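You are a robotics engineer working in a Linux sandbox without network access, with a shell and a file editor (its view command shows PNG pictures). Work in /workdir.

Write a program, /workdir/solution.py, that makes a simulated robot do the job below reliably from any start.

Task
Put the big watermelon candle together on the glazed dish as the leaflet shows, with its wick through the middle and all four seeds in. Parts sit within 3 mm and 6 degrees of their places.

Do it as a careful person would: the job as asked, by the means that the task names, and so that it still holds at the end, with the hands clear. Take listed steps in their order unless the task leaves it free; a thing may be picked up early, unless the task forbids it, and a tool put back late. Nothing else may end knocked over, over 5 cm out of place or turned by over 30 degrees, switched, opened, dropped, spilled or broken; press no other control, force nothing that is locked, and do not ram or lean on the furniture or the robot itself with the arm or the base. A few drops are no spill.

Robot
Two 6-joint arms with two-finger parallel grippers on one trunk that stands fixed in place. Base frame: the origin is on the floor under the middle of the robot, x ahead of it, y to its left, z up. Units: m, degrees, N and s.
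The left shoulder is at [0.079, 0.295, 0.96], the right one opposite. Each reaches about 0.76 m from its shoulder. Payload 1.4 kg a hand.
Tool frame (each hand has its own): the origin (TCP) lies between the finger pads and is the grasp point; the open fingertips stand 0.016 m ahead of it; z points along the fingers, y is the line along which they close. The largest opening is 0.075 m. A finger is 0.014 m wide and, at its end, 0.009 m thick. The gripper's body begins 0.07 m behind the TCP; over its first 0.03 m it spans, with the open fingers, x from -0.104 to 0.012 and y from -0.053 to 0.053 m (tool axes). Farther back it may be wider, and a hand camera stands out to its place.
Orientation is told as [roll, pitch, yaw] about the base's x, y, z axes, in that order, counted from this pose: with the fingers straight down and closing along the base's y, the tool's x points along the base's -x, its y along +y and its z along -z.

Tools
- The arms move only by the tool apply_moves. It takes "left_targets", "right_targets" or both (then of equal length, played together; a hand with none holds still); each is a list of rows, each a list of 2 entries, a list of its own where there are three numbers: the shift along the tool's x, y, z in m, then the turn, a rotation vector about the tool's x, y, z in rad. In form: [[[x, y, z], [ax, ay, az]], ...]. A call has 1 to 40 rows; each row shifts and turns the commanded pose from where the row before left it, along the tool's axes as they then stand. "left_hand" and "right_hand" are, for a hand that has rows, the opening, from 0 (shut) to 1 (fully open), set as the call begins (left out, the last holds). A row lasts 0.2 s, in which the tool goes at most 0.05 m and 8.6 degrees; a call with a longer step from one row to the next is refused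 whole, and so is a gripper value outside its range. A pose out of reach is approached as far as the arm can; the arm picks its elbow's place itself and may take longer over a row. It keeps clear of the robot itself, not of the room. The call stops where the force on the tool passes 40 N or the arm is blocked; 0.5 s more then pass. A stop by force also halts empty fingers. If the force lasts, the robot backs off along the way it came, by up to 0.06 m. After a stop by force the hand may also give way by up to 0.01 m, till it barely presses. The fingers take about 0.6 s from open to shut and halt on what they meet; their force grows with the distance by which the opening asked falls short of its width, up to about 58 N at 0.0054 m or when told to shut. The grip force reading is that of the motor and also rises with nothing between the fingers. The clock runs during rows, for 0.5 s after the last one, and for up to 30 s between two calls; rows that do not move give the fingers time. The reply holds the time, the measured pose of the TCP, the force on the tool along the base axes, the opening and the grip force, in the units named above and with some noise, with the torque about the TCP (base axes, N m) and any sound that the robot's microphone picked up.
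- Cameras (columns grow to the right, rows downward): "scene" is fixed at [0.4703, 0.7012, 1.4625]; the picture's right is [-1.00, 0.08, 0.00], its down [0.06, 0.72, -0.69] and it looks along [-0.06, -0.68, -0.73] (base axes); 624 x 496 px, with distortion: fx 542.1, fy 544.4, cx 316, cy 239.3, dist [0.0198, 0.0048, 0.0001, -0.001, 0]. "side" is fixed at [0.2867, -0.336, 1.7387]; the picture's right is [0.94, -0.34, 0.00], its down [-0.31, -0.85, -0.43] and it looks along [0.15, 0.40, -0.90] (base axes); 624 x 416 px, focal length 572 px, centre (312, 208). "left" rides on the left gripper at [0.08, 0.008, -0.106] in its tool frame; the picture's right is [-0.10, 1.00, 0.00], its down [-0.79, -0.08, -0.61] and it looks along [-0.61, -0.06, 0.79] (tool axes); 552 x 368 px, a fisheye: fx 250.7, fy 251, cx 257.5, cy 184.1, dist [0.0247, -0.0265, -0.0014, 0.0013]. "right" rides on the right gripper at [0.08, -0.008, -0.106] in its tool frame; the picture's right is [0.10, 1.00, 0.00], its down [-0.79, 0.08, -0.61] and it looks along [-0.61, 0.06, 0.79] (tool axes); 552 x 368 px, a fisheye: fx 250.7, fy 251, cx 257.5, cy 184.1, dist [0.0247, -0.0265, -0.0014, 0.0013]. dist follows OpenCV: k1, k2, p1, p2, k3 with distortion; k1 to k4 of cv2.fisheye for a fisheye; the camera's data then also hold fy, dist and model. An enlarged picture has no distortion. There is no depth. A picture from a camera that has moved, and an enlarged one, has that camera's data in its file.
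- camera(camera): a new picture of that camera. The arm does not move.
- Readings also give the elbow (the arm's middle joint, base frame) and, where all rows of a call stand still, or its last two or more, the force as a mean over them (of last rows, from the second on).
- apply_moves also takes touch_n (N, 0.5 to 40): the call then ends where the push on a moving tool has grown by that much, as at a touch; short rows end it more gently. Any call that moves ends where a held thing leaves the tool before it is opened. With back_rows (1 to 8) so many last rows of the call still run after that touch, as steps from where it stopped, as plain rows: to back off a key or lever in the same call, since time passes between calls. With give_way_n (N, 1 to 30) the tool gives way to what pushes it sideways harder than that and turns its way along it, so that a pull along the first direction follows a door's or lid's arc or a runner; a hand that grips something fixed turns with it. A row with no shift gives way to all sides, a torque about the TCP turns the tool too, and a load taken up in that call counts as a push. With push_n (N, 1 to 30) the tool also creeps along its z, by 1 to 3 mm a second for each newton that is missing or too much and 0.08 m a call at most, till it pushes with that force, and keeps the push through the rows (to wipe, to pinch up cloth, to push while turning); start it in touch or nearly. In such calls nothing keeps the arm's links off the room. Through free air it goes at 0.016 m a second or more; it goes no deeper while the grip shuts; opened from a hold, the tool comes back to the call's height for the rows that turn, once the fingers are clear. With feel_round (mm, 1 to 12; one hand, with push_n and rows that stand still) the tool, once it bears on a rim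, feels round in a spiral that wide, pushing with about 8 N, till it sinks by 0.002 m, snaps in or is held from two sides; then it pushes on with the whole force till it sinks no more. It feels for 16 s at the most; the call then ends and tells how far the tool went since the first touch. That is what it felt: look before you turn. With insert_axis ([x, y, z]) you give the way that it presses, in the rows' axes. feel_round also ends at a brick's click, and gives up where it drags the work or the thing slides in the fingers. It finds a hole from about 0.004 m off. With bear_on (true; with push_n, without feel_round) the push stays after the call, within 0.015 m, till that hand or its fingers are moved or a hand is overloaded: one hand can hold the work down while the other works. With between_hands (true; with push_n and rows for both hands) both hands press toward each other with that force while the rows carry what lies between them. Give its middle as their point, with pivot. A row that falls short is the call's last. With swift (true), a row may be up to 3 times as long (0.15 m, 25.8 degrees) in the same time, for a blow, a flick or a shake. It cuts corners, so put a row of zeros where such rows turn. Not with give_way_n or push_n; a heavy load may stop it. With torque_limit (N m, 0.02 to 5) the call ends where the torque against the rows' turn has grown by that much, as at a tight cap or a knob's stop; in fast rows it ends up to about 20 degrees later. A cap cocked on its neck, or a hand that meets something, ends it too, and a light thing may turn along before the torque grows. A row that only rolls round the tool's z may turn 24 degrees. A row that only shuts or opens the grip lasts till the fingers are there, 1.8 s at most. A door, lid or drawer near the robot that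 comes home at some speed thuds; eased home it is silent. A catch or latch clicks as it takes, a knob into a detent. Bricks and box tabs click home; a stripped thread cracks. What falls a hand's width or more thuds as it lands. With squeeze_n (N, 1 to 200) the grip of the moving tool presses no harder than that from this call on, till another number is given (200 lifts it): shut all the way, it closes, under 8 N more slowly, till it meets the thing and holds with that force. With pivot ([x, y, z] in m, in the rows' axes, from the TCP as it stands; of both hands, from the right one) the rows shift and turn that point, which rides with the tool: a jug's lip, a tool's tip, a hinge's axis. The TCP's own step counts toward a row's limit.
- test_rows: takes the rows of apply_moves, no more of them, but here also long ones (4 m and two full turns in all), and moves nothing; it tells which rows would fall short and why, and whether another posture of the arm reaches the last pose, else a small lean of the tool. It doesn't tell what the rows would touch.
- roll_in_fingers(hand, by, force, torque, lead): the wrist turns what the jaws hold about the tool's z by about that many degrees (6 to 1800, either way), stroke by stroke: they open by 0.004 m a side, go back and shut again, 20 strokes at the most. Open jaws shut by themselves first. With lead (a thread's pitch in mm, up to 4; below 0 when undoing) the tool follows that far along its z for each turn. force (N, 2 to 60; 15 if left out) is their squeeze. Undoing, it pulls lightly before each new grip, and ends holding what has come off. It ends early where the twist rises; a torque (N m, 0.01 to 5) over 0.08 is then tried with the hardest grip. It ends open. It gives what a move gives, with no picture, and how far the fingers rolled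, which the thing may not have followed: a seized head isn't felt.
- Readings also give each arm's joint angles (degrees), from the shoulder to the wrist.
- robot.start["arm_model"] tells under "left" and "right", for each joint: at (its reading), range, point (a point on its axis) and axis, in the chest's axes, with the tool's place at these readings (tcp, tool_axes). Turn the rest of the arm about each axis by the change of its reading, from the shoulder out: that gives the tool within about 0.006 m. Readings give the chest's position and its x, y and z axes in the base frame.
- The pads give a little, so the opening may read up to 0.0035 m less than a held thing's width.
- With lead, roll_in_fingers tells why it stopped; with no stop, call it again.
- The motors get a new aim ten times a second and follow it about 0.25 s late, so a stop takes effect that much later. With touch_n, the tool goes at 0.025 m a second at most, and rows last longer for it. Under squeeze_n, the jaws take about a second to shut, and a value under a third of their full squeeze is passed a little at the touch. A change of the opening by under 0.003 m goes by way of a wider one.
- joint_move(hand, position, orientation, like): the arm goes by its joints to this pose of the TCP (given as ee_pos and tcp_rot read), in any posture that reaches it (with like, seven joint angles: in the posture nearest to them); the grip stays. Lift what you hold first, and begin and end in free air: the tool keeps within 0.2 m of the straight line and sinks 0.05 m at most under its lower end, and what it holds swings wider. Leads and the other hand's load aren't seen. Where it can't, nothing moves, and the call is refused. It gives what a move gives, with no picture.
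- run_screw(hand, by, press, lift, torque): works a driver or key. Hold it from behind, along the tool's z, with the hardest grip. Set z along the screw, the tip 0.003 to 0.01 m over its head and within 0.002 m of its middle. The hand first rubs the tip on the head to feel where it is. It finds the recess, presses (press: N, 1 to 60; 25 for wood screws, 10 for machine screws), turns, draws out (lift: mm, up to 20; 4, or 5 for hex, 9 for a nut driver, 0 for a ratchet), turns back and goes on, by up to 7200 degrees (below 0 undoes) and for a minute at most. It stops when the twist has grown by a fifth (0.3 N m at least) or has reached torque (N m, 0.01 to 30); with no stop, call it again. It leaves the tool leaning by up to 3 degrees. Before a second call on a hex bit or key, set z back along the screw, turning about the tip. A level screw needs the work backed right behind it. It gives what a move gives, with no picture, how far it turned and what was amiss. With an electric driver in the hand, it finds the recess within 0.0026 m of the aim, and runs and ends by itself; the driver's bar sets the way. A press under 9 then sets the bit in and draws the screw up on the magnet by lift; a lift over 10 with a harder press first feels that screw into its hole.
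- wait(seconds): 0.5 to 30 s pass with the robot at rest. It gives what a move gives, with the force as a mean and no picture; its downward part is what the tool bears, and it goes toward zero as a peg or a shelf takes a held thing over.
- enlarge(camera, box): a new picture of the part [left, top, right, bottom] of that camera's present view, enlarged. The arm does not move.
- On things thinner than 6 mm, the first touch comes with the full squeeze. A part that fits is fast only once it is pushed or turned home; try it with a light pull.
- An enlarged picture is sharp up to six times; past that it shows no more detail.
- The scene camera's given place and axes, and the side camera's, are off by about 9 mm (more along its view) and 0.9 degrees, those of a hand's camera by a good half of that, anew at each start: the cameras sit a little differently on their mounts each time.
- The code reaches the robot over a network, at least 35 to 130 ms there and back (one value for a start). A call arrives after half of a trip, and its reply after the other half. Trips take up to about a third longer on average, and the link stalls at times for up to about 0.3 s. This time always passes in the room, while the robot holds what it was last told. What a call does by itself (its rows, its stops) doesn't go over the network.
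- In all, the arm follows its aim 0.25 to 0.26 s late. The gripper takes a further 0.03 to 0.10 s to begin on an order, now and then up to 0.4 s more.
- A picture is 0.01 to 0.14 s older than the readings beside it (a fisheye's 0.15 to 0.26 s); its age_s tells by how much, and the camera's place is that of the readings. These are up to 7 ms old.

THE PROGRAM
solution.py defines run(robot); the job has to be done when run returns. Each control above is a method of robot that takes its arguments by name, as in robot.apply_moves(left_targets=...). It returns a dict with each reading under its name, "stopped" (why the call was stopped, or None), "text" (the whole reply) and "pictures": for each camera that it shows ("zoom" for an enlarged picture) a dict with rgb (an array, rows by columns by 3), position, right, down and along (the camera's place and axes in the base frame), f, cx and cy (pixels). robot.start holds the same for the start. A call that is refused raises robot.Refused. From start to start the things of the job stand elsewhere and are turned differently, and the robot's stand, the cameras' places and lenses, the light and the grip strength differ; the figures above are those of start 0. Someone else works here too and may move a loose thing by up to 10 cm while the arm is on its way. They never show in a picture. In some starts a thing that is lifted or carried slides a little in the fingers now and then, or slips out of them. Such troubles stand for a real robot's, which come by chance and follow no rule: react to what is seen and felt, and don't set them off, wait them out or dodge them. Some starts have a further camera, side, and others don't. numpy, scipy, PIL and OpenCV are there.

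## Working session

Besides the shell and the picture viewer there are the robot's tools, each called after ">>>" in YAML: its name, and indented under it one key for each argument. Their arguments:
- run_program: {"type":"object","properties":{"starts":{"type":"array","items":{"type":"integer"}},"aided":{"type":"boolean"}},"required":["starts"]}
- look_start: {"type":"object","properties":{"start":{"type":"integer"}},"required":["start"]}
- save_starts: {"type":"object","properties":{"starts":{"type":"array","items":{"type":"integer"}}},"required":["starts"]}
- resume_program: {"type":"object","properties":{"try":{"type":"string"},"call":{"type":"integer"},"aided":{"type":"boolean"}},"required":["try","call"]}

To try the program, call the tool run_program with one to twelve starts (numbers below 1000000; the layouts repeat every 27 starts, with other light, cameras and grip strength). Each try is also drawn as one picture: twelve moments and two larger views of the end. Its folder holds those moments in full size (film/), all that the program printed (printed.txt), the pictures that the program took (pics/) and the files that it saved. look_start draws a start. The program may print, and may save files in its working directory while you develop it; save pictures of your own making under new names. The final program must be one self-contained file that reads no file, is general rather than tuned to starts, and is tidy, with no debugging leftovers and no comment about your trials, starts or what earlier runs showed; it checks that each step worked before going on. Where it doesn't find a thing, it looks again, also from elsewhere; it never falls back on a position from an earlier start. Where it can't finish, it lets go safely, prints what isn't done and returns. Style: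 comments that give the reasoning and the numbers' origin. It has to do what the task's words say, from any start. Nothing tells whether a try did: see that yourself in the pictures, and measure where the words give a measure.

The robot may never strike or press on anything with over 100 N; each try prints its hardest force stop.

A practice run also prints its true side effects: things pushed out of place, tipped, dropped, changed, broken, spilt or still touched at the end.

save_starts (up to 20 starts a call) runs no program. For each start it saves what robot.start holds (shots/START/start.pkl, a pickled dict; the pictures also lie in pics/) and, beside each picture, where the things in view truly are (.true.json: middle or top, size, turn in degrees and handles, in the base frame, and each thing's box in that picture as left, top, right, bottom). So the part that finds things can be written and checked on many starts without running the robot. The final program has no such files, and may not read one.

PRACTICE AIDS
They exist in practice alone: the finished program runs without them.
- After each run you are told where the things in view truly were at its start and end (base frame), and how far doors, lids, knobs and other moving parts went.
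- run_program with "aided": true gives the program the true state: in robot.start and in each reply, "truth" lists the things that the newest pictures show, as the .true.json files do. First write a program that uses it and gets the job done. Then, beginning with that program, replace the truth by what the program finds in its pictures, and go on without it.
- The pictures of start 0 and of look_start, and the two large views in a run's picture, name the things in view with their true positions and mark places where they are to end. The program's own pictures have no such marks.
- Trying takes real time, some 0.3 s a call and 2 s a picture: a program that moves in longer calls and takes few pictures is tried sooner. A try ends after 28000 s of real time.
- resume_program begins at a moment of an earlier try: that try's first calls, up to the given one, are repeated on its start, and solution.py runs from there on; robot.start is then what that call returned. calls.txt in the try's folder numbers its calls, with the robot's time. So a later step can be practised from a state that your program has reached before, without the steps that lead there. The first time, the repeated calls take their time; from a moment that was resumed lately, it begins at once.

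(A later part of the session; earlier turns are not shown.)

```bash
cd /workdir && cat src/d_arm.py src/e_room.py
```

```text
# ---------------------------------------------------------------------------------------------
# An arm: its true pose from its readings, and moves that make up for its joints' friction
# ---------------------------------------------------------------------------------------------

class Calibration:
    """Learns from pictures of the board how an arm's true pose differs from the one read.

    The unknowns are the six joints' zeros, the shoulder's pose, the tool's pose on the wrist,
    and how much each joint sags as it turns. USUAL and SPREAD are their means and standard
    deviations on this kind of robot.
    """

    UNITS = np.array([DEG] * 6 + ([MM] * 3 + [DEG] * 3) * 2 + [0.01] * 6)
    USUAL = UNITS * [0, 0, 0.5, 0, 0, 0, 0, 0, -7.6, 0, -0.95, 0, -1.1, 0, -4.5, 0, -0.15, 0,
                     -0.12, 0, -0.68, -0.77, -1.06, 0]
    SPREAD = UNITS * [1, 1, 1, 2.8, 2.8, 3.2, 18, 18, 6, 0.4, 0.5, 0.2, 0.8, 0.8, 0.6, 0.15, 0.15,
                      0.2, 0.2, 0.3, 0.3, 0.3, 0.3, 0.2]
    USUAL_JOINTS = np.array([0, 0.6, 1.3, 1.0, 0, 0])  # the sag is counted from here
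    LEFT_OVER = np.array([0.45 * MM] * 3 + [0.08 * DEG] * 3)  # what the unknowns don't explain

    def __init__(self, hand, mount):
        self.hand, self.mount = hand, mount
        self.sights = []
        self.errors, self.covariance = self.USUAL, np.diag(self.SPREAD ** 2)
        self.terms = self._terms(self.errors)

    def _terms(self, errors):
        root = shift(*arm_root(self.hand))
        return (errors[:6] - errors[18:] * self.USUAL_JOINTS, 1 + errors[18:],
                root @ offset(errors[6:12]) @ inverse(root), offset(errors[12:18]))

    def tool(self, q, errors=None):
        zeros, gains, shoulder, wrist = self.terms if errors is None else self._terms(errors)
        return shoulder @ tool_at(self.hand, q * gains + zeros) @ wrist

    def joints(self, tool):
        zeros, gains, shoulder, wrist = self.terms
        q = joints_for(self.hand, inverse(shoulder) @ tool @ inverse(wrist))
        return None if q is None else (q - zeros) / gains

    def _linear(self, q):
        """How the camera's pose goes with the unknowns, and its covariance beyond them."""
        slopes = jacobian(lambda errors: self.tool(q, errors) @ self.mount, self.errors)
        lever = np.eye(6)
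        lever[:3, 3:] = np.cross(np.eye(3), self.tool(q)[:3, :3] @ self.mount[:3, 3]).T
        return slopes, lever @ np.diag(self.LEFT_OVER ** 2) @ lever.T

    def doubt(self, q):
        """The covariance of the camera's pose at these readings."""
        slopes, noise = self._linear(q)
        return slopes @ self.covariance @ slopes.T + noise

    def add(self, q, camera, information):
        """Takes in that the camera was seen to be at this pose; odd sights come to count less."""
        self.sights.append((q, camera, information))
        linear = [self._linear(sight[0]) for sight in self.sights]
        for round_no in range(3):
            weight = np.diag(self.SPREAD ** -2)
            pull = weight @ (self.USUAL - self.errors)
            for (q, camera, information), (slopes, noise) in zip(self.sights, linear):
                miss = gap(self.tool(q) @ self.mount, camera)
                trust = information @ np.linalg.inv(np.eye(6) + noise @ information)
                if round_no:
                    trust = trust / (1 + miss @ trust @ miss / 30)
                weight = weight + slopes.T @ trust @ slopes
                pull = pull + slopes.T @ trust @ miss
            self.covariance = np.linalg.inv(weight)
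            self.errors = self.errors + self.covariance @ pull
            self.terms = self._terms(self.errors)


def within(across, height, turn, way=UP):
    """A tolerance, as the matrix that measures a miss in it; the height is counted along the way."""
    slant = np.eye(6)
    slant[:2, 2] = -way[:2] / way[2]
    return slant / spread_of(across, height, turn)[:, None]


class Arm:
    # A joint moves only while its command leads it by so much, upward or downward (friction
    # over stiffness), and then comes to rest with this scatter.
    LEADS = np.array([[0.55, 1.55, 0.9, 1.15, 1.05, 0.85],
                      [-0.55, -2.05, -1.2, -1.3, -1.1, -0.85]]) * DEG
    # The shoulder's grow with its load: by so much for each metre that the hand is past 0.4 m.
    SHOULDER_LEADS = np.array([2.6, -4.3]) * DEG
    SCATTER = np.array([0.1, 0.14, 0.15, 0.18, 0.1, 0.1]) * DEG
    RUN_UP = 0.7 * DEG  # over less than this, a joint either sticks or jumps too far
    BACKLASH = np.array([0.03, 0.0, 0.0, 0.07, 0.06, 0.04]) * DEG  # to either side
    JOINT_SETS = [list(joints) for count in range(1, 7)
                  for joints in itertools.combinations(range(6), count)]

    def __init__(self, robot, hand):
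        self.robot, self.hand = robot, hand
        self.aim = self._read_tool(robot.start)  # the commanded pose, from which rows go on
        self.q = self._read_joints(robot.start)  # the motors' angles
        self.links = self.q                      # the same less the backlash
        self.leads = self.LEADS.copy()
        self.opening = robot.start[hand + "_gripper_width"]
        self.angles = robot.start[hand + "_joint angles"]
        self.lens = robot.start["pictures"][hand]
        self.calibration = Calibration(hand, inverse(self.aim) @ camera_pose(self.lens))
        self.grey = np.full(3, 135.0)  # the board's colour in this camera
        self.held, self.in_hand = None, None  # the part held, and its pose in the tool's frame
        self.empty_below = 0.0                # the opening that tells that the part is gone
        self.mishaps = []                     # where the tool was when steps failed

    def _read_tool(self, reply):
        pose = shift(*reply[self.hand + "_ee_pos"])
        pose[:3, :3] = Rotation.from_euler("xyz", reply[self.hand + "_tcp_rot"], True).as_matrix()
        return pose @ FINGERS_DOWN

    def _read_joints(self, reply):
        """The joints' readings, good to 0.035 degrees, refined by the tool's, good to 0.06 mm."""
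        side, read = SIDE[self.hand], np.delete(reply[self.hand + "_joint angles"], 2)  # a dummy
        q = (read - [0, 0, 0, 0, 90, 0]) * [-side, 1, 1, 1, side, side] * DEG
        noise = spread_of(0.06, 0.06, 0.035)
        slopes = jacobian(lambda q: tool_at(self.hand, q), q) / noise[:, None]
        miss = gap(tool_at(self.hand, q), self._read_tool(reply)) / noise
        return q + np.linalg.solve(slopes.T @ slopes + np.eye(6) / noise[3] ** 2, slopes.T @ miss)

    @property
    def tool(self):
        return self.calibration.tool(self.links)

    @property
    def camera(self):
        return self.tool @ self.calibration.mount

    # Moving

    def _call(self, rows, **options):
        self._take(self.robot.apply_moves(**{self.hand + "_targets": rows}, **options))

    def _take(self, reply):
        self.angles = reply[self.hand + "_joint angles"]
        self.q = self._read_joints(reply)
        self.links = np.clip(self.links, self.q - self.BACKLASH, self.q + self.BACKLASH)
        self.opening = reply[self.hand + "_gripper_width"]
        stopped = reply["stopped"] or "out of reach" in reply["text"] and "out of reach"
        if stopped:
            self.aim = self._read_tool(reply)  # after a stop, rows go on from near the tool
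        if self.held and (self.opening < self.empty_below or "left the tool" in reply["text"]):
            part = self.drop()
            raise Trouble(f"the {part.shape.name} slipped out of the fingers")
        if stopped:
            raise Trouble(f"the {self.hand} arm was stopped: {stopped}")

    def drop(self):
        """Notes that the part has left the fingers and is somewhere below."""
        part, self.held = self.held, None
        part.pose, part.lost = self.tool @ self.in_hand, True
        return part

    def _command(self, commands):
        """Sends joint commands as rows, within the limits of a row and of a call."""
        poses = [self.aim]
        for q in commands:
            last, pose = poses[-1], tool_at(self.hand, q)
            step = gap(last, pose)
            count = 1 + int(max(length(step[:3]) / 0.048, length(step[3:]) / (8.3 * DEG)))
            poses += [nudged(last, step * k / count) for k in range(1, count + 1)]
        for first in range(1, len(poses), 40):
            rows = []
            for pose in poses[first:first + 40]:
                # Rounded here as the robot would, so that both keep the same aim.
                step = np.round(gap(np.eye(4), inverse(self.aim) @ pose), 4)
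                self.aim = self.aim @ offset(step)
                rows.append([step[:3].tolist(), step[3:].tolist()])
            self._call(rows)

    def _lead(self, q, way):
        """How far the command has to be ahead at q for the joints to turn that way, or to rest."""
        leads = self.leads.copy()
        hand = carry(tool_at(self.hand, q), [-0.03, 0, -0.12]) - arm_root(self.hand)
        leads[:, 1] += self.SHOULDER_LEADS * (length(hand[:2]) - 0.4)
        return leads.mean(0) + way * (leads[0] - leads[1]) / 2

    def _leg(self, start, end, shares):
        """Commands from start to end that lead every joint the way that it turns."""
        way = np.sign(end - start) * (np.abs(end - start) > 1e-5)
        return [q + self._lead(q, way) for q in start + np.outer([0, *shares, 1], end - start)]

    def _land(self, commands, start, end, learning):
        """Lets the arm catch up and takes the lead off. The miss tells what the leads now are."""
        self._command(commands + [commands[-1], end + self._lead(end, 0)])
        for joint in np.flatnonzero(np.abs(end - start) > 0.9 * self.RUN_UP):
            miss = np.clip(end[joint] - self.q[joint], -0.6 * DEG, 0.6 * DEG)
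            shares = np.roll([1, 0.4], int(end[joint] < start[joint]))  # less for the other way
            self.leads[:, joint] += learning[joint] * miss * shares
        self.leads = np.clip(self.leads, self.LEADS - 1 * DEG, self.LEADS + 1 * DEG)

    def take_aim(self):
        """Sets the command anew, as the aim kept here drifts from the robot's over many rows."""
        pose = tool_at(self.hand, self.q)
        angles = Rotation.from_matrix((pose @ FINGERS_DOWN)[:3, :3]).as_euler("xyz", True)
        order = {"ee_pos": pose[:3, 3].round(4).tolist(), "tcp_rot": angles.round(1).tolist()}
        try:
            reply = self.robot.joint_move(hand=self.hand, position=order["ee_pos"],
                                          orientation=order["tcp_rot"], like=self.angles)
        except self.robot.Refused:
            return
        self.aim = self._read_tool({f"{self.hand}_{name}": value for name, value in order.items()})
        self._take(reply)

    def glide(self, end):
        """A move by the joints at some 0.13 m or 28 degrees a second, eased at both ends."""
        start = self.q
        step = gap(tool_at(self.hand, start), tool_at(self.hand, end))
        count = 3 + int(max(length(step[:3]) / 0.026, np.abs(end - start).max() / (5.5 * DEG),
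                            length(step[3:]) / (5.5 * DEG)))
        speeds = np.minimum(1.0, np.minimum(0.4 * np.arange(1, count + 1),
                                            0.15 * 2.5 ** np.arange(count)[::-1]))
        self._land(self._leg(start, end, np.cumsum(speeds) / speeds.sum()), start, end, np.full(6, 0.15))
        if self.miss(self.calibration.tool(end), TIPS, within(25, 25, 5)) > 1:  # ten times the usual
            raise Trouble(f"the {self.hand} arm does not follow its command")

    def joints(self, goal):
        q = self.calibration.joints(goal)
        if q is None or (q < JOINT_LOW).any() or (q > JOINT_HIGH).any():
            raise Trouble(f"the {self.hand} arm does not reach")
        return q

    def miss(self, goal, point, tolerance):
        """How far a point of the tool, and its turn, are off the goal, in tolerances."""
        return length(tolerance @ gap(self.tool @ shift(*point), goal @ shift(*point)))

    def step(self, goal, point, tolerance, free=True):
        """A short, straight move with the joints that promise the least miss.

        Each joint that moves adds its scatter, so those with little to mend are left at rest.
        In free air, a joint with only a little to do first goes back for a run-up.
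        """
        wanted = self.joints(goal) - self.links
        slopes = jacobian(lambda q: self.calibration.tool(q) @ shift(*point), self.links + wanted)
        lifts, slopes = slopes[2], tolerance @ slopes
        scatter = (self.SCATTER * length(slopes.T)) ** 2
        best, turns = math.inf, None
        for joints in self.JOINT_SETS:
            these = np.linalg.lstsq(slopes[:, joints], slopes @ wanted, rcond=None)[0]
            left = np.sum((slopes[:, joints] @ these - slopes @ wanted) ** 2) + scatter[joints].sum()
            if left < best:
                best, turns = left, np.zeros(6)
                turns[joints] = these
        short = (turns != 0) & (np.abs(turns) < self.RUN_UP) & free
        # A run-up that changes the height starts from above.
        way = np.where(short & (np.abs(lifts) > 0.12), -np.sign(lifts), np.sign(turns))
        end = np.where(turns != 0, self.links + turns + way * self.BACKLASH, self.q)
        start = np.where(short, end - way * self.RUN_UP, self.q)
        commands = self._leg(self.q, start, [1]) if short.any() else []
        if short.any():
            self.links = np.where(short, start, self.links)
        # Joints land best when they slow down to under a degree a second.
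        left, farthest = [0.0], max(np.abs(end - start).max(), 1e-6)
        while left[0] < farthest:
            left.insert(0, left[0] + np.clip(0.35 * left[0], 0.16 * DEG, 1.5 * DEG))
        commands += self._leg(start, end, 1 - np.array(left[1:]) / farthest)
        # On the way down among things, the shoulder's miss may come from a touch.
        self._land(commands, start, end, 0.35 * np.array([1, free or turns[1] < 0, 1, 1, 1, 1]))

    def settle(self, goal, point, tolerance, tries=7):
        """Steps toward the goal till the miss is within the tolerance, eased with each try."""
        for done in range(tries):
            if self.miss(goal, point, tolerance) < 1 + 0.7 * done / tries:
                return
            self.step(goal, point, tolerance)
        if self.miss(goal, point, tolerance) > 2.5:
            raise Trouble(f"the {self.hand} arm does not come to its aim")

    def rise(self, height):
        """Straight up from among things, so without run-ups."""
        self.step(raised(self.tool, height), TIPS, within(0.7, 4, 2), free=False)

    def sink(self, angle=1.1 * DEG):
        """Turns the shoulder alone; tells if the hand is borne. A degree presses with some 3 N."""
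        start, end = self.q, self.q + angle * SHOULDER
        shares = np.linspace(0, 1, 2 + int(angle / (0.16 * DEG)))[1:-1]
        self._land(self._leg(start, end, shares), start, end, np.zeros(6))
        return self.q[1] - start[1] < 0.36 * angle

    def open_to(self, width, squeeze=200.0):
        still = [[0.0] * 3, [0.0] * 3]
        self._call([still] * 3, squeeze_n=squeeze,
                   **{self.hand + "_hand": min(1.0, width / MAX_OPENING)})

    # Seeing

    def _picture(self, data, masked=True):
        solids = gripper_solids(self.opening) if masked else []
        return Picture(data, self.camera, self.grey).without(
            [carry(self.tool, solid) for solid in solids], 0.6 * MM)

    def look(self):
        return self._picture(self.robot.camera(camera=self.hand)["pictures"][self.hand])

    def zoom(self, points, margin, masked=True):
        """An enlarged picture of a square of the view that takes in the points."""
        view = Picture(self.lens, self.camera, self.grey)
        pixels = np.clip(view.pixels(points), 0, view.size)
        low, high = pixels.min(0), pixels.max(0)
        side = (high - low).max() + 2 * margin * view.scale_at(np.mean(points, 0))
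        side = int(np.clip(side, 92, 360))  # at 92 pixels it is enlarged the full six times
        corner = np.clip((low + high - side) / 2, 0, view.size - side).astype(int)
        reply = self.robot.enlarge(camera=self.hand, box=corner.tolist() + (corner + side).tolist())
        return self._picture(reply["pictures"]["zoom"], masked)

# ---------------------------------------------------------------------------------------------
# What stands where
# ---------------------------------------------------------------------------------------------

PARKING = {hand: shift(0.28, 0.38 * side, 1.0) @ tool_turn(0, 8 * DEG) for hand, side in SIDE.items()}


class Part:
    def __init__(self, shape, pose):
        self.shape, self.pose = shape, pose
        self.base = None      # the part that it sits on, once it is in the candle
        self.checked = False  # whether the pose has been measured, not only spotted
        self.lost = False     # whether it is no longer at the pose
        self.pockets_known = False

    @property
    def solid(self):
        return carry(self.pose, self.shape.solid)

    @property
    def middle(self):
        return carry(self.pose, self.shape.middle)

    @property
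    def top(self):
        return self.solid[:, 2].max()

    def is_in(self, other):
        return self.base is not None and (self.base is other or self.base.is_in(other))

    def posts(self):
        """Upright cylinders that cover it: x, y, radius and top."""
        shape = self.shape
        radius = 2 * MM if shape is WICK else shape.radius
        if self.lost:  # anywhere within the 10 cm by which it may have been moved
            return [(*self.middle[:2], radius + 0.1, BOARD_TOP + max(shape.height, 2 * radius))]
        if is_upright(self.pose):
            return [(*carry(self.pose, [0, 0, shape.height])[:2], radius, self.top)]
        axis = carry(self.pose, np.linspace([0, 0, 0], [0, 0, shape.height], 7))
        return [(x, y, radius, min(z + radius, self.top)) for x, y, z in axis]


def is_upright(pose):
    """A part across the board's edge leans by some degrees; one that has fallen, by far more."""
    return tilt_of(pose) < 15 * DEG


def beyond(sideways, upward):
    """The distance to a block, from those to its side and its top; below zero inside."""
    return (np.hypot(np.maximum(sideways, 0), np.maximum(upward, 0))
            + np.minimum(np.maximum(sideways, upward), 0))


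class Room:
    def __init__(self, board):
        self.board = board                            # the middle of the board's top
        self.leaflet = shift(*board + [LEAFLET_FOOT, 0, TABLE_TOP - BOARD_TOP])  # its foot's line
        self.dish = Part(DISH, shift(*board + DISH_ON_BOARD))
        self.parts = [self.dish]

    def level_at(self, points):
        """The height of the board or the table under the points."""
        on_board = (np.abs(points[..., :2] - self.board[:2]) < BOARD_HALF).all(-1)
        return np.where(on_board, BOARD_TOP, TABLE_TOP)

    def posts(self, but=None, lost=True):
        return np.array([post for part in self.parts if part is not but and (lost or not part.lost)
                         for post in part.posts()])

    def off_rack(self, points):
        corners = RACK_SOLID[:, :2] + self.board[:2]
        return np.maximum(corners.min(0) - points[..., :2], points[..., :2] - corners.max(0)).max(-1)

    def bright_lines(self):
        """Solids round the furniture's edges that shine like a wick."""
        (x, y), thin = BOARD_HALF, np.array([-2.5, 2.5]) * MM
        rim = [box(side * x + thin, (low, low + y / 2), thin) for side in (1, -1)
               for low in np.arange(-2, 2) * y / 2]
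        rim += [box((-x, x), side * y + thin, thin) for side in (1, -1)]
        foot = [box((-LEAFLET_LIP, 0.002), (low, low + 0.14), (0, 0.008)) for low in np.arange(-2, 2) * 0.14]
        return ([solid + self.board for solid in rim + [RACK_SOLID]]
                + [carry(self.leaflet, solid) for solid in foot])

    def clearance(self, points, posts):
        """Each point's distance to the furniture and the posts."""
        local, z = points - self.board, points[:, 2]
        x, y, up = carry(inverse(self.leaflet), points).T
        off_leaflet = np.maximum(up * math.cos(LEAFLET_SLOPE)
                                 - (x + LEAFLET_LIP) * math.sin(LEAFLET_SLOPE),
                                 np.abs(y) - LEAFLET_HALF)
        off_posts = beyond(length(points[:, None, :2] - posts[:, :2]) - posts[:, 2],
                           z[:, None] - posts[:, 3])
        return np.minimum.reduce([
            z - TABLE_TOP, beyond((np.abs(local[:, :2]) - BOARD_HALF).max(1), local[:, 2]),
            beyond(self.off_rack(points), local[:, 2] - RACK_SOLID[:, 2].max()), off_leaflet,
            local[:, 1] - TABLE_RIGHT, off_posts.min(1)])

    def free_places(self, part):
        """Well spread places on the board with room for the part and the fingers round it."""
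        reach = part.shape.radius if is_upright(part.pose) else part.shape.height / 2 + 0.01
        limit = BOARD_HALF - reach - 0.012
        places = box(*(np.arange(-half, half, 0.012) for half in limit), (0,)) + self.board
        posts = self.posts(but=part)
        room = np.minimum((length(places[:, None, :2] - posts[:, :2]) - posts[:, 2]).min(1),
                          self.off_rack(places) + 0.01)
        places = places[room > reach + 0.024]
        far = [length(places[:, :2] - arm_root(hand)[:2]) for hand in SIDE]
        # Some that both arms reach, and some at each arm's best distance.
        chosen = []
        for cost, count in ((np.maximum(*far), 4), (abs(far[0] - 0.38), 2), (abs(far[1] - 0.38), 2)):
            cost = cost + 0.1 * length(places - part.middle)
            for _ in range(count):
                apart = [i for i in np.argsort(cost)
                         if all(length(places[i] - other) > 0.05 for other in chosen)]
                chosen += [places[i] for i in apart[:1]]
        return chosen
```

```bash
cd /workdir && sed -n 95,135p src/b_vision.py >/dev/null; sed -n 165,200p src/b_vision.py; cat src/f_planner.py
```

```text
    """The edge of a convex solid as seen from the eye."""
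    middle = points.mean(0)
    ahead = unit(middle - eye)
    across = np.linalg.svd(ahead[None])[2][1:]
    flat = (points - eye) @ across.T / ((points - eye) @ ahead)[:, None]
    hull = cv2.convexHull(flat.astype(np.float32), returnPoints=False)[:, 0]
    return Edge(points[hull], middle, material, spacing)


def find_edges(picture, pose, edge, reach):
    """Searches across a model's edge, within reach pixels, for the step out of its material.

    Gives the model's points in view, their normals in the picture, the pixels found and whether
    a step was there at all.
    """
    pixels = picture.pixels(carry(pose, edge.points))
    along, outward = (picture.pixels(carry(pose, edge.points + 1e-4 * way)) - pixels
                      for way in (edge.along, edge.outward))
    normals = unit(along)[:, ::-1] * [1, -1]
    normals *= np.sign(np.sum(normals * outward, 1))[:, None]
    stride = max(0.5, reach / 12)
    steps = np.arange(-math.ceil(reach / stride) - 2, math.ceil(reach / stride) + 3) * stride
    # Three parallel lines, averaged, take out most of the grain.
    lines = (pixels[:, None, None] + steps[:, None] * normals[:, None, None]
             + np.array([-1.2, 0, 1.2])[:, None, None] * unit(along)[:, None, None])
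    free = picture.sees(lines[:, 1])
    keep = free[:, len(steps) // 2]
    if not keep.any():
        return edge.points[keep], normals[keep], pixels[keep], keep[keep]
    profile = sample(picture.colours, lines[keep]).mean(1)
    free = free[keep]
    # The drop of the material's tone tells which step is meant. The plain change of colour,
    # which blur does not shift to either side, tells where exactly it lies.
    match = tone(profile, edge.material)
    drop = (match[:, :-4] - match[:, 4:]) * (free[:, :-4] & free[:, 4:])
    if edge.material == "pale":  # in shade a pale thing may be the darker side
# ---------------------------------------------------------------------------------------------
# Choosing holds and ways
# ---------------------------------------------------------------------------------------------

HEADINGS = np.arange(24) * 15 * DEG
PITCH_STEP, STEEPEST = 7.5 * DEG, 54 * DEG
FINGER_ROOM = 8 * MM  # between each open finger and the part
LET_GO = 4 * MM       # how far each finger opens to let go
# Nearer than this to the stand that carries the arms, or to what is on it, rows fall short.
STAND_FRONT, STAND_TOP, TRUNK_FRONT = 0.17, 0.875, 0.12
HOVER = 12 * MM       # how far the fingertips stay over a part while the camera checks it


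def lowest_tip(tool):
    return carry(tool, box((-TIP_HALF_WIDTH, TIP_HALF_WIDTH), (0,), (FINGER_TIP,)))[:, 2].min()


def standing_at(place, turn, shape):
    """The pose with this attitude in which the shape rests with its middle over the place."""
    pose = turn.copy()
    pose[:3, 3] = place - carry(turn, shape.middle) + turn[:3, 3]
    return raised(pose, place[2] - carry(pose, shape.solid)[:, 2].min())


def is_parked(arm):
    return length(gap(arm.tool, PARKING[arm.hand])[:3]) < 0.06


class Hold:
    """A way to hold a part. Only an exact hold leaves it so that it can go into the candle."""

    def __init__(self, arm, grip, width, style, exact, cost):
        self.arm, self.grip, self.width = arm, grip, width  # grip: the tool in the part's frame
        self.style, self.exact, self.cost = style, exact, cost
        self.opening = min(MAX_OPENING, width + 2 * FINGER_ROOM)


class Planner:
    """Weighs moves in the room as it stands, leaving out the part that is to be moved."""

    DETOUR = 5.0  # what putting a part down on the way costs, in the units of strain()

    def __init__(self, room, arms, part=None):
        self.room, self.arms, self.part = room, arms, part
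        self.posts = room.posts(but=part)
        self.known = {}

    def clearance(self, arm, tool, opening, load=None):
        """The least distance of the gripper, and the points of its load, from anything."""
        middles, radii = gripper_balls(opening)
        if load is not None:
            middles, radii = np.vstack([middles, load]), np.append(radii, np.zeros(len(load)))
        points = carry(tool, middles)
        other = carry(PARKING["left" if arm.hand == "right" else "right"], [-0.02, 0, -0.1])
        free = np.minimum(self.room.clearance(points, self.posts), length(points - other) - 0.15)
        q = arm.calibration.joints(tool) if tool[0, 3] < 0.4 else None
        if q is not None:  # the robot keeps clear of itself by the pose that it reads
            x, _, z = carry(tool_at(arm.hand, q), middles).T
            free = np.minimum.reduce([free, beyond(x - STAND_FRONT, z - STAND_TOP), x - TRUNK_FRONT])
        return (free - radii).min()

    @staticmethod
    def joint_strain(arm, tool):
        """Grows toward the joints' limits and a straight elbow, where leads find no room."""
        q = arm.calibration.joints(tool)
        if q is None:
            return math.inf
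        margins = np.minimum(q - JOINT_LOW, JOINT_HIGH - q) / DEG - [0, 0, 12, 0, 0, 0]
        if margins.min() < 4:
            return math.inf
        return np.sum((np.maximum(0, [12, 12, 29, 12, 12, 12] - margins) / [6, 6, 9, 6, 6, 6]) ** 2)

    def strain(self, arm, tool, opening, rise):
        """The cost of coming down by the rise to this pose; 1 is a small drawback."""
        key = (arm.hand, round(opening, 3), round(rise, 2), (np.round(tool, 4) + 0.0).tobytes())
            cost = self.joint_strain(arm, tool)
            if cost < math.inf:
                cost = max(cost, self.joint_strain(arm, raised(tool, rise + 0.005)))
            if cost < math.inf:
                # The pose itself may be tight by design; a little higher it should not be.
                tight, above = (self.clearance(arm, raised(tool, up), opening) for up in (0, 5 * MM))
                lean = math.acos(min(1.0, -tool[2, 2]))
                cost += ((max(0, 5 * MM - above) / (2 * MM)) ** 2 + (lean / (28 * DEG)) ** 2
                         if tight > 0 else math.inf)
                # What has failed once is better tried in another way.
                cost += sum(3 * math.exp(-np.sum((gap(tool, other) / spread_of(50, 80, 20)) ** 2))
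                            for other in arm.mishaps)
            self.known[key] = cost

    # Holds

    @staticmethod
    def grip(heading, pitch, point, tip_height, lean=0.0):
        """The tool's pose in a part's frame with the pads on the line up from the point."""
        tool = tool_turn(heading, pitch)
        # The fingertips lean toward the part's axis.
        tool = nudged(tool, np.append(np.zeros(3), lean * np.cross(UP, unit(point))))
        # The middle of the pad's area on the part moves to its back edge as the tool leans.
        tool[:3, 3] = point - carry(tool, [3 * MM * math.sin(pitch), 0, 12.5 * MM])
        return raised(tool, tip_height - lowest_tip(tool))

    def _grips(self, shape, pose, only_exact):
        """Grips across the part's axis: the grip, its width, its style, and if it is exact."""
        upright = is_upright(pose)
        if upright:
            headings = HEADINGS - (bearing(pose[:, 0]) if shape.is_round else 0)
            depths = [shape.depth]
            if shape is SEED and pose[2, 3] < BOARD_TOP - 4 * MM:
                depths.append(5 * MM)  # beside the board, it stands out over that by only 7 mm
        else:  # the fingers close along the one level line across the axis
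            level = np.cross(UP, pose[:3, 2]) @ pose[:3, :3]
            headings = bearing(level) + np.array([-90, 90]) * DEG
            depths = [k * shape.depth for k in (1, 2, 3) if k * shape.depth < 0.65 * shape.height]
        for heading, depth in itertools.product(headings, depths):
            exact = upright and depth == shape.depth and (shape.is_round or abs(math.sin(heading)) < 0.1)
            for notch in range(-20, 21) if exact or not only_exact else ():
                turn = tool_turn(heading, notch * PITCH_STEP)
                if (pose @ turn)[2, 2] < -math.cos(STEEPEST):
                    for side, (point, width) in enumerate(shape.grips(turn[:3, 1])):
                        yield (self.grip(heading, notch * PITCH_STEP, point, shape.height - depth,
                                         shape.lean), width, (notch, side), exact)

    def _rough_grips(self, shape, pose):
        """Grips at the middle of a fallen part from any side, only to bring it nearer."""
        solid = carry(pose, shape.solid)
        for heading, notch in itertools.product(HEADINGS[::2], range(7)):
            closing = tool_turn(heading, 0)[:3, 1]
            across, middle = solid @ closing, carry(pose, shape.middle)
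            if shape is not WICK and np.ptp(across) < MAX_OPENING - 12 * MM:
                middle += closing * ((across.max() + across.min()) / 2 - middle @ closing)
                tool = self.grip(heading, notch * PITCH_STEP, middle, middle[2] - 6 * MM)
                yield inverse(pose) @ tool, np.ptp(across), None, False

    def holds(self, shape, pose, only_exact=False):
        """The holds that can be taken of a shape at this pose, the best first."""
        grips = list(self._grips(shape, pose, only_exact))
        if not is_upright(pose):
            grips += self._rough_grips(shape, pose)
        top, holds = carry(pose, shape.solid)[:, 2].max(), []
        for grip, width, style, exact in grips:
            tool, cost = pose @ grip, 0.0 if exact else 1.0 if style else 3.0
            if shape is SEED and exact:  # at this pitch the camera sees best how it lies in the fingers
                cost += ((style[0] * PITCH_STEP - 5 * DEG) / (15 * DEG)) ** 2
            if not is_upright(pose):
                # Low things are taken with the fingertips just over the ground.
                lift = self.room.level_at(tool[:3, 3]) + 1 * MM - lowest_tip(tool)
                if lift > 6 * MM:
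                    continue
                tool, cost = raised(tool, max(lift, 0)), cost + max(lift, 0) / (3 * MM)
            for arm in self.arms:
                hold = Hold(arm, inverse(pose) @ tool, width, style, exact, cost)
                hold.cost += self.strain(arm, tool, hold.opening, top + HOVER - lowest_tip(tool))
                if hold.cost < math.inf:
                    holds.append(hold)
        holds.sort(key=lambda hold: hold.cost)
        if shape.is_round and is_upright(pose):  # here the headings differ in little but their cost
            seen = collections.Counter()
            holds = [hold for hold in holds if not seen.update([(hold.arm, hold.style)])
                     and seen[hold.arm, hold.style] <= 2]
        return holds

    # Transfers

    def _best(self, holds, ends, rise, weight=1.0, limit=math.inf):
        """The cheapest (cost, hold, end) of the holds and the (pose, cost) ends."""
        best = (limit, None, None)
        for hold, (end, cost) in itertools.product(holds, ends):
            cost += hold.cost
            if cost < best[0]:
                cost += weight * self.strain(hold.arm, end @ hold.grip, hold.width + 2 * LET_GO, rise)
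                if cost < best[0]:
                    best = (cost, hold, end)
        return best

    def finish(self, pose, goals, rise):
        """Straight into the candle, where strain counts double as it needs the finest aim."""
        holds = self.holds(self.part.shape, pose, only_exact=True) if is_upright(pose) else []
        return self._best(holds, goals(pose), rise, 2.0)

    def _turned(self, place, attitude):
        return [standing_at(place, spin("z", turn) @ attitude, self.part.shape) for turn in HEADINGS]

    @staticmethod
    def _tilted(pose, tilt):
        """The pose's attitude, tipped in its own upright plane till it has the tilt."""
        axis = unit(np.cross(UP, pose[:3, 2]))
        return nudged(pose, np.append(np.zeros(3), axis * (tilt - tilt_of(pose))))

    def _standing(self, pose):
        """The attitude in which the part is stood up from this pose.

        So near the ground as a seed is, the hand has room to turn by only 82 degrees; the seed
        rights itself from 20.
        """
        return self._tilted(pose, 8 * DEG if self.part.shape is SEED and not is_upright(pose) else 0)

    def _erect(self, pose, place):
        holds = [hold for hold in self.holds(self.part.shape, pose) if hold.style]
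        return self._best(holds, [(end, 0) for end in self._turned(place, self._standing(pose))], HOVER)

    def transfer(self, goals, rise):
        """The next move of the part: the hold, the pose to take it to, and if that is a goal.

        goals(pose) lists the (pose, cost) ends in the candle for the part at that pose, which are
        come down to by the rise. A part that no single hold takes there, or only a poor one, is
        first put down where it can be taken better.
        """
        shape, pose = self.part.shape, self.part.pose
        cost, hold, end = self.finish(pose, goals, rise)
        if cost < self.DETOUR + 3:
            return hold, end, True
        holds, places, ends = self.holds(shape, pose), self.room.free_places(self.part), []
        for place in places:
            onward = None
            for stop in self._turned(place, self._standing(pose)):
                if onward is None or not shape.is_round:
                    onward = self.finish(stop, goals, rise)[0]
                # Where the candle is not reached from there either, a further stop will follow.
                ends.append((stop, self.DETOUR + min(onward, 30 + 20 * length(place - self.room.board))))
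        detour = self._best([each for each in holds if each.style], ends, HOVER, limit=cost)
        if detour[1] is None and hold is None and not is_upright(pose):
            # It can't be stood up from where it is: lay it down where and how it can be.
            lying = self._tilted(pose, shape.lying_tilt(pose))
            ends = [(stop, self._erect(stop, place)[0]) for place in places[::2]
                    for stop in self._turned(place, lying)[::2]]
            detour = self._best(holds, ends, HOVER)
        if detour[1] is not None:
            return detour[1], detour[2], False
        if hold is None:
            raise Trouble(f"there is no way to take the {shape.name}")
        return hold, end, True

    def aside(self, arm):
        """Where the part in the arm's fingers is best put down, as it is or standing."""
        shape, pose = self.part.shape, arm.tool @ arm.in_hand
        hold = Hold(arm, inverse(arm.in_hand), arm.opening, None, False, 0.0)
        attitudes = [(self._standing(pose), 0), (self._tilted(pose, shape.lying_tilt(pose)), 20)]
        ends = [(end, cost) for place in self.room.free_places(self.part)
                for attitude, cost in attitudes for end in self._turned(place, attitude)]
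        end = self._best([hold], ends, HOVER)[2]
        if end is None:
            raise Trouble(f"there is no place to put the {shape.name} down")
        return end

    # Ways

    def viewpoints(self, point, distance, count, tried):
        """Arms and poses that look at a point from different sides, the easiest first.

        With the point on the tool's axis, the camera sees it clear of the fingers.
        """
        options = []
        for arm, heading, pitch in itertools.product(self.arms, HEADINGS[::2], (0, 15, 30, 45, 60)):
            tool = shift(*point) @ tool_turn(heading, pitch * DEG) @ shift(z=-distance)
            cost = self.strain(arm, tool, MAX_OPENING, 0) + 4 * length(gap(arm.tool, tool) * [1, 1, 1, .1, .1, .1])
            if cost < math.inf and self.clearance(arm, tool, MAX_OPENING) > 0.015:
                options.append((cost + is_parked(arm), arm, tool))
        eyes = [camera[:3, 3] for camera in tried]
        for _, arm, tool in sorted(options, key=lambda option: option[0]):
            eye = (tool @ arm.calibration.mount)[:3, 3]
            if len(eyes) < count + len(tried) and all(length(eye - other) > 0.1 for other in eyes):
                eyes.append(eye)
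                yield arm, tool

    @staticmethod
    def _via(arm, tool, height, pull):
        """Joints for about this pose at a height, drawn toward the shoulder as far as is needed."""
        inward = unit((arm_root(arm.hand) - tool[:3, 3]) * [1, 1, 0])
        tool = raised(tool, max(0, height - tool[2, 3]))
        for more in np.arange(0, 0.2, 0.005):
            q = arm.calibration.joints(shift(*inward * (pull + more)) @ tool)
            if q is not None and q[2] > ELBOW_KINK + 25 * DEG:  # a straighter arm follows poorly
                return np.clip(q, JOINT_LOW + 4 * DEG, JOINT_HIGH - 4 * DEG)
        return None

    def route(self, arm, goal, opening):
        """Joint angles to pass on the lowest way to the goal that keeps 2 cm from everything.

        Low, because a part that slips out of the fingers should not fall far.
        """
        load = None
        if arm.held:
            solid = arm.held.shape.solid
            load = carry(arm.in_hand, solid[::6 if len(solid) > 50 else 1])

        def room_along(start, end):
            shares = np.linspace(0, 1, 2 + int(np.abs(end - start).max() / (2 * DEG)))
            return min(self.clearance(arm, arm.calibration.tool(start + share * (end - start)),
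                                      opening, load) for share in shares)

        def exits(q, height):
            """Where to rise to from an end of the way, coming hardly nearer to anything."""
            least = min(room_along(q, q), 0.01) - 4 * MM
            vias = [self._via(arm, arm.calibration.tool(q), height, pull) for pull in (0, 0.04, -0.04, 0.09)]
            return [via for via in vias if via is not None and room_along(via, via) > 0.02
                    and room_along(q, via) > least]

        start, end = arm.links, arm.joints(goal)
        if room_along(start, end) > (3 * MM if np.abs(end - start).max() < 3 * DEG else 0.025):
            return [end]
        for height in np.arange(min(arm.tool[2, 3], goal[2, 3]) + 0.015, 1.06, 0.015):
            for vias in itertools.product(exits(start, height)[:2], exits(end, height)[:2]):
                if room_along(*vias) > 0.02:
                    return [q for q, near in zip(vias, (start, end))
                            if np.abs(q - near).max() > 0.5 * DEG] + [end]
        raise Trouble(f"there is no free way for the {arm.hand} arm")
```

```bash
cd /workdir && cat src/g_spot.py src/h_eyes.py
```

```text
# ---------------------------------------------------------------------------------------------
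# Spotting things in wide pictures
# ---------------------------------------------------------------------------------------------

# How a thing shows on a level at some height (mm): its material fills a disc or ring (radii in
# mm), and not the rings beside that. 'usual' is the contrast that it has in good pictures.
Mark = collections.namedtuple("Mark", "material height ring beside usual")
MARKS = {
    DISH: [Mark("teal", 15, (0, 75), [(90, 117)], 0.8)],
    RIND: [Mark("green", 22, (0, 36), [(52, 68)], 0.7)],
    HEART: [Mark("red", 27, (0, 24), [(36, 48)], 0.7)],
    PITH: [Mark("pale", 48, (31, 36), [(20, 28), (39, 47)], 0.2),  # its rim
           Mark("pale", 30, (0, 26), [(44, 60)], 0.3)],            # fallen
    WICK: [Mark("steel", 1, (4, 8), [(0, 2), (11, 15)], 0.12)],    # its disc round the dark collar
    SEED: [Mark("dark", 9, (0, 4.5), [(11, 16)], 0.6)],
}
FALLEN_DISC = [Mark(material, 8, (0, 3.5), [(9, 14)], 0.3) for material in ("dark", "pale")]
FAINT = 0.25  # of the usual contrast: below this a mark is not worth a closer look


def level_grid(xs, ys, height, cell):
    x, y = np.meshgrid(np.arange(*xs, cell), np.arange(*ys, cell), indexing="ij")
    return np.stack([x, y, np.full_like(x, height)], -1)


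def ring_mean(values, weights, inner, outer):
    """The weighted mean over a ring round each cell (radii in cells), and the share weighed."""
    steps = np.arange(-int(outer), int(outer) + 1)
    radius = np.hypot(steps[:, None], steps)
    kernel = ((radius >= inner) & (radius <= outer)).astype(np.float32)
    total, share = (cv2.filter2D(image.astype(np.float32), -1, kernel / kernel.sum(),
                                 borderType=cv2.BORDER_CONSTANT)
                    for image in (values * weights, weights))
    return total / np.maximum(share, 1e-3), share


def votes(pictures, mark, grid):
    """How well the pictures agree that the mark is at each place; 1 is as well as usual."""
    cell = (grid[1, 0, 0] - grid[0, 0, 0]) / MM
    total, weight = 0.0, 0.15  # a place that is hardly seen gets few votes
    for picture in pictures:
        pixels = picture.pixels(grid)
        match, seen = tone(sample(picture.colours, pixels), mark.material), picture.sees(pixels)
        (within, share), *beside = (ring_mean(match, seen, *np.divide(radii, cell))
                                    for radii in [mark.ring] + mark.beside)
        contrast = (within - np.max([mean for mean, _ in beside], 0)) / mark.usual
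        # Near and steep views count most.
        ray = grid - picture.eye
        share = ramp(share, 0.3, 0.8) * (ray[..., 2] / length(ray)) ** 2 * 0.3 / length(ray)
        total, weight = total + share * np.clip(contrast, -0.2, 1.3), weight + share
    return total / weight


def spot_dish(picture):
    """Roughly where a picture shows the dish, anywhere in front of the robot."""
    mark = MARKS[DISH][0]
    grid = level_grid((0.12, 0.72), (-0.40, 0.45), BOARD_TOP + mark.height * MM, 4 * MM)
    score = votes([picture], mark, grid)
    return grid.reshape(-1, 3)[score.argmax()] if score.max() > 0.4 else None


def spot(room, pictures, mark, count):
    """The best (score, place on the ground) for a mark, apart from what is known to be there."""
    cell = float(np.clip(mark.ring[1] / 12, 1.2, 3.0)) * MM
    grid = room.board + level_grid((TABLE_NEAR - 0.01, LEAFLET_FOOT + 0.04),
                                   (TABLE_RIGHT, TABLE_LEFT), 0, cell)
    grid[..., 2] = room.level_at(grid) + mark.height * MM
    score, found = votes(pictures, mark, grid), []
    places, score = grid[score > FAINT], score[score > FAINT]
    # Nothing lies inside the furniture; this also leaves out the drawings on the leaflet.
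    score[room.clearance(places, room.posts(lost=False)) < min(0.3 * mark.height, 3) * MM] = 0
    if mark.material == "dark":  # the rack's holes are dark even with no seed in them
        score[room.off_rack(places) < 0] -= 0.35
    while len(found) < count and score.max(initial=0) > FAINT:
        best = places[score.argmax()]
        found.append((score.max(), best - mark.height * MM * UP))
        score[length(places - best) < mark.beside[-1][0] * 1.2 * MM] = 0
    return found


def fallen_wicks(room, place):
    """The poses in which a wick comes to rest that tips over with its disc at the place."""
    heading, tilt = np.meshgrid(np.arange(0, 360, 3) * DEG, np.arange(15, 110, 1.5) * DEG, indexing="ij")
    axes = np.stack([np.sin(tilt) * np.cos(heading), np.sin(tilt) * np.sin(heading), np.cos(tilt)], -1)
    feet = place + WICK.DISC * np.sin(tilt)[..., None] * UP
    points = feet[:, :, None] + np.linspace(0.018, WICK.height, 6)[:, None] * axes[:, :, None]
    room_left = room.clearance(points.reshape(-1, 3), room.posts(lost=False)).reshape(points.shape[:-1])
    touch = (room_left.min(-1) < WICK.STICK + 0.5 * MM).argmax(1)
    return np.array([shift(*feet[i, j]) @ spin("z", heading[i, j]) @ spin("y", tilt[i, j])
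                     for i, j in enumerate(touch)])


def stick_votes(pictures, poses):
    """Lit from above, a fallen wick is a thin line that is brighter than both its sides."""
    points = poses[:, None, :3, 3] + np.linspace(0.010, 0.064, 19)[:, None] * poses[:, None, :3, 2]
    total, weight = 0.0, 15.0
    for picture in pictures:
        level, pixels = np.log(picture.colours[..., 1] + 0.1), picture.pixels(points)
        across = unit(pixels[:, -1] - pixels[:, 0])[:, None, ::-1] * [1, -1]
        across *= 2.5 + 2 * MM * picture.scale_at(points[0, 0])
        # The brightest pixel nearby is taken, as the poses are only rough.
        line = sample(cv2.dilate(level, np.ones((3, 3))), pixels) - np.maximum(
            sample(level, pixels + across), sample(level, pixels - across))
        seen = picture.sees(pixels)
        total, weight = total + (np.clip(line / 0.15, -1, 1) * seen).sum(1), weight + seen.sum(1)
    return total / weight


def candidates(room, pictures, shape):
    """Rough poses at which the pictures may show a loose part of this shape, the best first."""
    solids = [part.solid for part in room.parts if part is not room.dish and not part.lost]
    pictures = [picture.without(solids) for picture in pictures]
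    found = [(score, shift(*place)) for mark in MARKS[shape]
             for score, place in spot(room, pictures, mark, 6 if shape is SEED else 2)]
    if shape is WICK and all(score < 0.65 for score, _ in found):
        lines = [picture.without(room.bright_lines()) for picture in pictures]
        for score, place in (each for mark in FALLEN_DISC for each in spot(room, pictures, mark, 6)):
            poses = fallen_wicks(room, place)
            scores = stick_votes(lines, poses) * min(1.0, score + 0.3)
            found.append((0.8 * scores.max(), poses[scores.argmax()]))
    return [pose for score, pose in sorted(found, key=lambda pair: -pair[0]) if score > FAINT]


# ---------------------------------------------------------------------------------------------
# Measuring with the hands' cameras
# ---------------------------------------------------------------------------------------------

def covariance_along(frame, spread):
    turn = np.kron(np.eye(2), frame[:3, :3])
    return turn @ np.diag(np.square(spread)) @ turn.T


class Eyes:
    def __init__(self, room):
        self.room = room

    # Calibration

    def find_mount(self, arm):
        """The open fingers show how the camera sits on the hand."""
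        tips = np.vstack([FINGER_LINE * [1, side, 1] + [0, side * MAX_OPENING / 2, 0]
                          for side in (1, -1)])[[1, 4, 7, 9, 12, 15]]
        picture = arm.zoom(carry(arm.tool, tips), 8 * MM, masked=False)
        picture.pose = arm.calibration.mount
        fit = Fit([picture], finger_edges, np.eye(4), spread_of(4, 4, 0.4), 12 * MM)
        if fit.support > 0.6:
            arm.calibration.mount = inverse(fit.pose) @ arm.calibration.mount
        return fit.support > 0.6

    def find_grey(self, arm, picture):
        """Takes the board's colour as the measure for this camera's colours."""
        pixels = picture.pixels(level_grid((-0.12, 0.12), (-0.3, 0.3), 0, 0.01) + self.room.board)
        grey = np.median(sample(picture.colours, pixels[picture.sees(pixels)]), 0)
        arm.grey, picture.colours = arm.grey * grey, picture.colours / grey.astype(np.float32)

    def take_bearings(self, arm, picture, links):
        """Finds the camera from the landmarks in a wide picture, and calibrates the arm by it."""
        room, calibration = self.room, arm.calibration
        picture.pose = calibration.tool(links) @ calibration.mount
        doubt = calibration.doubt(links)
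        # The landmarks are moved in place of the camera, in a frame that has it at its origin.
        frame = shift(*picture.eye)

        def edges(eye):
            return [edge.moved(inverse(frame) @ pose)
                    for pose, edges_of in ((room.dish.pose, DISH.edges), (shift(*room.board), board_edges))
                    for edge in edges_of(carry(inverse(pose) @ frame, eye))]

        guesses = [frame]
        if not calibration.sights:
            # Readings may be off by 6 degrees. Start from the likeliest pose that brings the dish
            # to where it is seen, and from others along the three ways that then stay most open.
            dish = spot_dish(picture)
            if dish is None:
                return False
            known, seen = room.dish.middle - picture.eye, unit(dish - picture.eye)
            across = np.linalg.svd(seen[None])[2][1:]
            slopes = np.hstack([across, np.cross(known, across)])
            gain = doubt @ slopes.T @ np.linalg.inv(slopes @ doubt @ slopes.T + np.eye(2) * 1e-5)
            likeliest = -gain @ across @ known
            variances, ways = np.linalg.eigh((doubt - gain @ slopes @ doubt)[3:, 3:])
            guesses = [nudged(frame, likeliest)] + [
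                nudged(frame, likeliest + side * np.append(np.cross(known, turn), turn))
                for turn in (ways * np.sqrt(variances)).T for side in (1.4, -1.4)]
        # Three standard deviations of the camera's turn, at the usual 0.3 m, and some more.
        reach = min(0.03, 0.9 * math.sqrt(np.trace(doubt[3:, 3:])) + 3 * MM)
        view = picture.without([part.solid for part in room.parts if part is not room.dish])
        fit = max((Fit([view], edges, guess, doubt, reach) for guess in guesses), key=support_of)
        if fit.seen < 40 or fit.support < (0.6 if calibration.sights else 0.7):
            return False
        picture.pose = frame @ inverse(fit.pose) @ picture.pose
        calibration.add(links, picture.pose, fit.information)
        return True

    def find_leaflet(self, pictures):
        """Where its foot runs decides how near to it a part can be taken."""
        room = self.room
        nearest = sorted(pictures, key=lambda picture: length(picture.eye - room.leaflet[:3, 3]))
        fit = Fit([self.unhidden(picture, room.dish) for picture in nearest[:8]], leaflet_edges,
                  room.leaflet, np.array([12 * MM] + [1e-5] * 4 + [2 * DEG]), 22 * MM)
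        # If it is not made out, it is taken to be as near as it may be.
        room.leaflet = fit.pose if fit.support > 0.5 else shift(x=-0.02) @ room.leaflet

    # Parts

    def unhidden(self, picture, part):
        """The picture without the other parts that may stand in front of this one."""
        solids = []
        for other in self.room.parts:
            if other is part or other is self.room.dish or other.lost or part.is_in(other):
                continue
            solid = other.solid
            if other.base is not None:  # only what stands out of its base
                solid[:, 2] = np.maximum(solid[:, 2], other.base.top)
            nearer = length(other.middle - picture.eye) < length(part.middle - picture.eye)
            if (part is self.room.dish or solid[:, 2].min() > part.middle[2]
                    or nearer and other.top > part.pose[2, 3] + 8 * MM):
                solids.append(solid)
        return picture.without(solids)

    def fit(self, part, picture, spread, reach, guess=None):
        """Fits a part to a picture, starting from where it is believed to be."""
        shape, guess = part.shape, part.pose if guess is None else guess
        cover = -math.inf  # the height up to which it is sunk in something
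        if part.base is not None and (shape, part.base.shape) != (WICK, PITH):
            cover = part.base.top
        elif shape is SEED and is_upright(guess) and self.room.off_rack(guess[:3, 3]) < 0:
            cover = BOARD_TOP + RACK_SOLID[:, 2].max()

        def edges(eye):
            found = shape.edges(eye) + (shape.pocket_edges() if part.pockets_known else [])
            found = [edge.only(carry(guess, edge.points)[:, 2] > cover + 1.5 * MM) for edge in found]
            return [edge for edge in found if len(edge.points)]

        return Fit([self.unhidden(picture, part)], edges, guess, spread, reach)

    @staticmethod
    def at_rest(part, across, turn=6.0):
        """How far a part that stands or lies may be from where it is believed to be."""
        upright = is_upright(part.pose)
        if upright and part.shape.is_round and not part.pockets_known:
            turn = 0.01  # nothing shows it
        return np.append(spread_of(across, 0.6, 0.5 if upright else 1.2)[:5], turn * DEG)

    def _guesses(self, part):
        """The ways in which a spotted part may stand or lie; the usual ones come first."""
        shape, place = part.shape, part.middle
        place[2] = self.room.level_at(place)
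        turns = [spin("z", heading) for heading in HEADINGS[::2]]
        if shape is WICK and not is_upright(part.pose):
            return [[part.pose @ shift(z=along * MM) for along in (0, -5, 5)]]
        upright = [standing_at(place, turn, shape) for turn in turns[:1 if shape.is_round else None]]
        return [upright] + [[standing_at(place, turn @ attitude, shape) for turn in turns]
                            for attitude in shape.fallen]

    def recognise(self, part, picture):
        """Tells whether a spotted part is there, and measures how it stands or lies."""
        shape, best = part.shape, None
        part.pockets_known = False
        for rank, guesses in enumerate(self._guesses(part)):
            for guess in guesses:
                spread = self.at_rest(Part(shape, guess), 8, 15)
                fit = self.fit(part, picture, spread, min(0.025, 3 * MM + 0.4 * shape.radius), guess)
                fit.support -= 0.04 * min(rank, 2)
                if fit.seen >= 30 and (best is None or fit.support > best.support):
                    best = fit
            if best is not None and best.support > 0.85:
                break
        if best is None or best.support < 0.68:
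            return False
        if shape is SEED:  # the rack's holes have its outline, but are twice as light
            inside = picture.silhouette(carry(best.pose, shape.solid)) > picture.hidden
            if np.percentile(picture.colours[inside, 1], 70) > 0.7:
                return False
        part.pose, part.checked = best.pose, True
        if shape is HEART and is_upright(part.pose):
            self.find_pockets(part, picture)
        return True

    def find_pockets(self, heart, picture):
        """Turns the heart's pose so that its four pockets lie where the picture is darkest."""
        picture = self.unhidden(picture, heart)
        points = np.stack([circle(radius * MM, HEART.height) for radius in (17, 19, 21, 23)])
        pixels = picture.pixels(carry(heart.pose, points))
        red, seen = sample(picture.colours, pixels)[..., 0], picture.sees(pixels)
        if seen.mean() > 0.5:
            waves = np.exp(4j * np.arctan2(points[..., 1], points[..., 0]))[seen]
            heart.pose = heart.pose @ spin("z", np.angle(np.sum((red[seen].mean() - red[seen]) * waves)) / 4)
            heart.pockets_known = True

    @staticmethod
    def seed_shift(seed, picture):
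        """How far a seed held by its flats is seen from where it is believed to be, or None.

        The fingers hide its sides, so only its ends are looked for, along its middle line. That
        gives the shift across the line of sight.
        """
        ray, across = unit(seed.middle - picture.eye), seed.pose[:3, 1]
        way = unit(np.cross(across, ray))
        way *= -np.sign(way @ picture.pose[:3, 1])  # from its cap toward its foot
        line = carry(seed.pose, SEED.solid * [1, 0, 1]) - picture.eye
        line = line / (line @ ray)[:, None] * length(seed.middle - picture.eye)
        cap, foot = line[(line @ way).argmin()], line[(line @ way).argmax()]
        size = round(length(foot - cap) / (0.1 * MM))  # the line is sampled each 0.1 mm
        points = picture.eye + cap + np.outer(np.arange(-80, size + 95) / size, foot - cap)
        # The darkest of some parallel lines finds its thin tip.
        pixels = picture.pixels(points + np.outer(np.linspace(-0.8, 0.8, 5) * MM, across)[:, None])
        colours = sample(picture.colours, pixels) + 0.1
        light = np.log(colours.max(-1).min(0))
        black = (tone(colours - 0.1, "dark") * (1 - ramp(colours.max(-1) / colours.min(-1), 1.5, 2.2))).max(0)

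        def mean(values, first, count):
            sums = np.cumsum(values)
            return (sums[first + count] - sums[first]) / count

        # It is glossy: seen from its tip, its foot mirrors the ground, so only the cap's end tells.
        # Seen from behind, the cap may mirror the lamp, but the rest is black, unlike the pocket.
        caps = np.arange(10, 155)
        score = mean(light, caps - 8, 8) - mean(light, caps, 8)
        if ray @ seed.pose[:3, 0] > 0:
            score = (np.minimum(score, 0.5) + mean(black, caps + size - 25, 25)
                     - mean(black, caps + size, 15) + 2 * (mean(black, caps, size) - 0.8))
        shifts = (caps - 79.5) * 0.1 * MM
        best = (score - 0.2 * ramp(np.abs(shifts), 1.2 * MM, 2 * MM)).argmax()  # mostly it stays
        return shifts[best] * way if score[best] > 0.3 else None

    def seated_pose(self, part, picture):
        """Where a picture shows the part resting flat on its base, or None if it does not."""
        base, dish, seat = part.base, self.room.dish, inverse(part.base.pose) @ part.pose
        # The dish tells the camera's pose, so that all in the candle is measured against it.
        fit = self.fit(dish, picture, self.at_rest(dish, 2), 3 * MM)
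        if fit.support > 0.55:
            picture.pose = dish.pose @ inverse(fit.pose) @ picture.pose
        flat = np.array([1, 1, 0.3, 0.3, 0.3, 1])
        if base is not dish:
            fit = self.fit(base, picture, self.at_rest(base, 2) * flat, 3 * MM)
            if fit.support > 0.55:
                base.pose = fit.pose
        part.pose = base.pose @ seat
        fit = self.fit(part, picture, self.at_rest(part, 2, 4) * flat, 4 * MM)
        print(" ", part.shape.name, f"{fit.support:.2f}", gap(part.pose, fit.pose) / spread_of(1, 1, 1), gap(dish.pose, fit.pose)[:2] / MM)
        return fit.pose if fit.support > 0.65 and fit.seen >= 15 else None

    def is_gone(self, part, picture):
        """Whether a wide picture has a good view of a standing part's place, and shows it empty."""
        mark, place = MARKS[part.shape][0], part.pose[:3, 3]
        picture = self.unhidden(picture, part)
        half, ray = mark.beside[-1][1] * MM + 0.004, part.middle - picture.eye
        grid = level_grid((-half, half), (-half, half), mark.height * MM, half / 20) + place
        if (not is_upright(part.pose) or length(ray) > 0.33 or ray[2] > -0.7 * length(ray)
                or picture.sees(picture.pixels(grid)).mean() < 0.75):
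            return False
        return votes([picture], mark, grid)[16:25, 16:25].max() < 0.1
```

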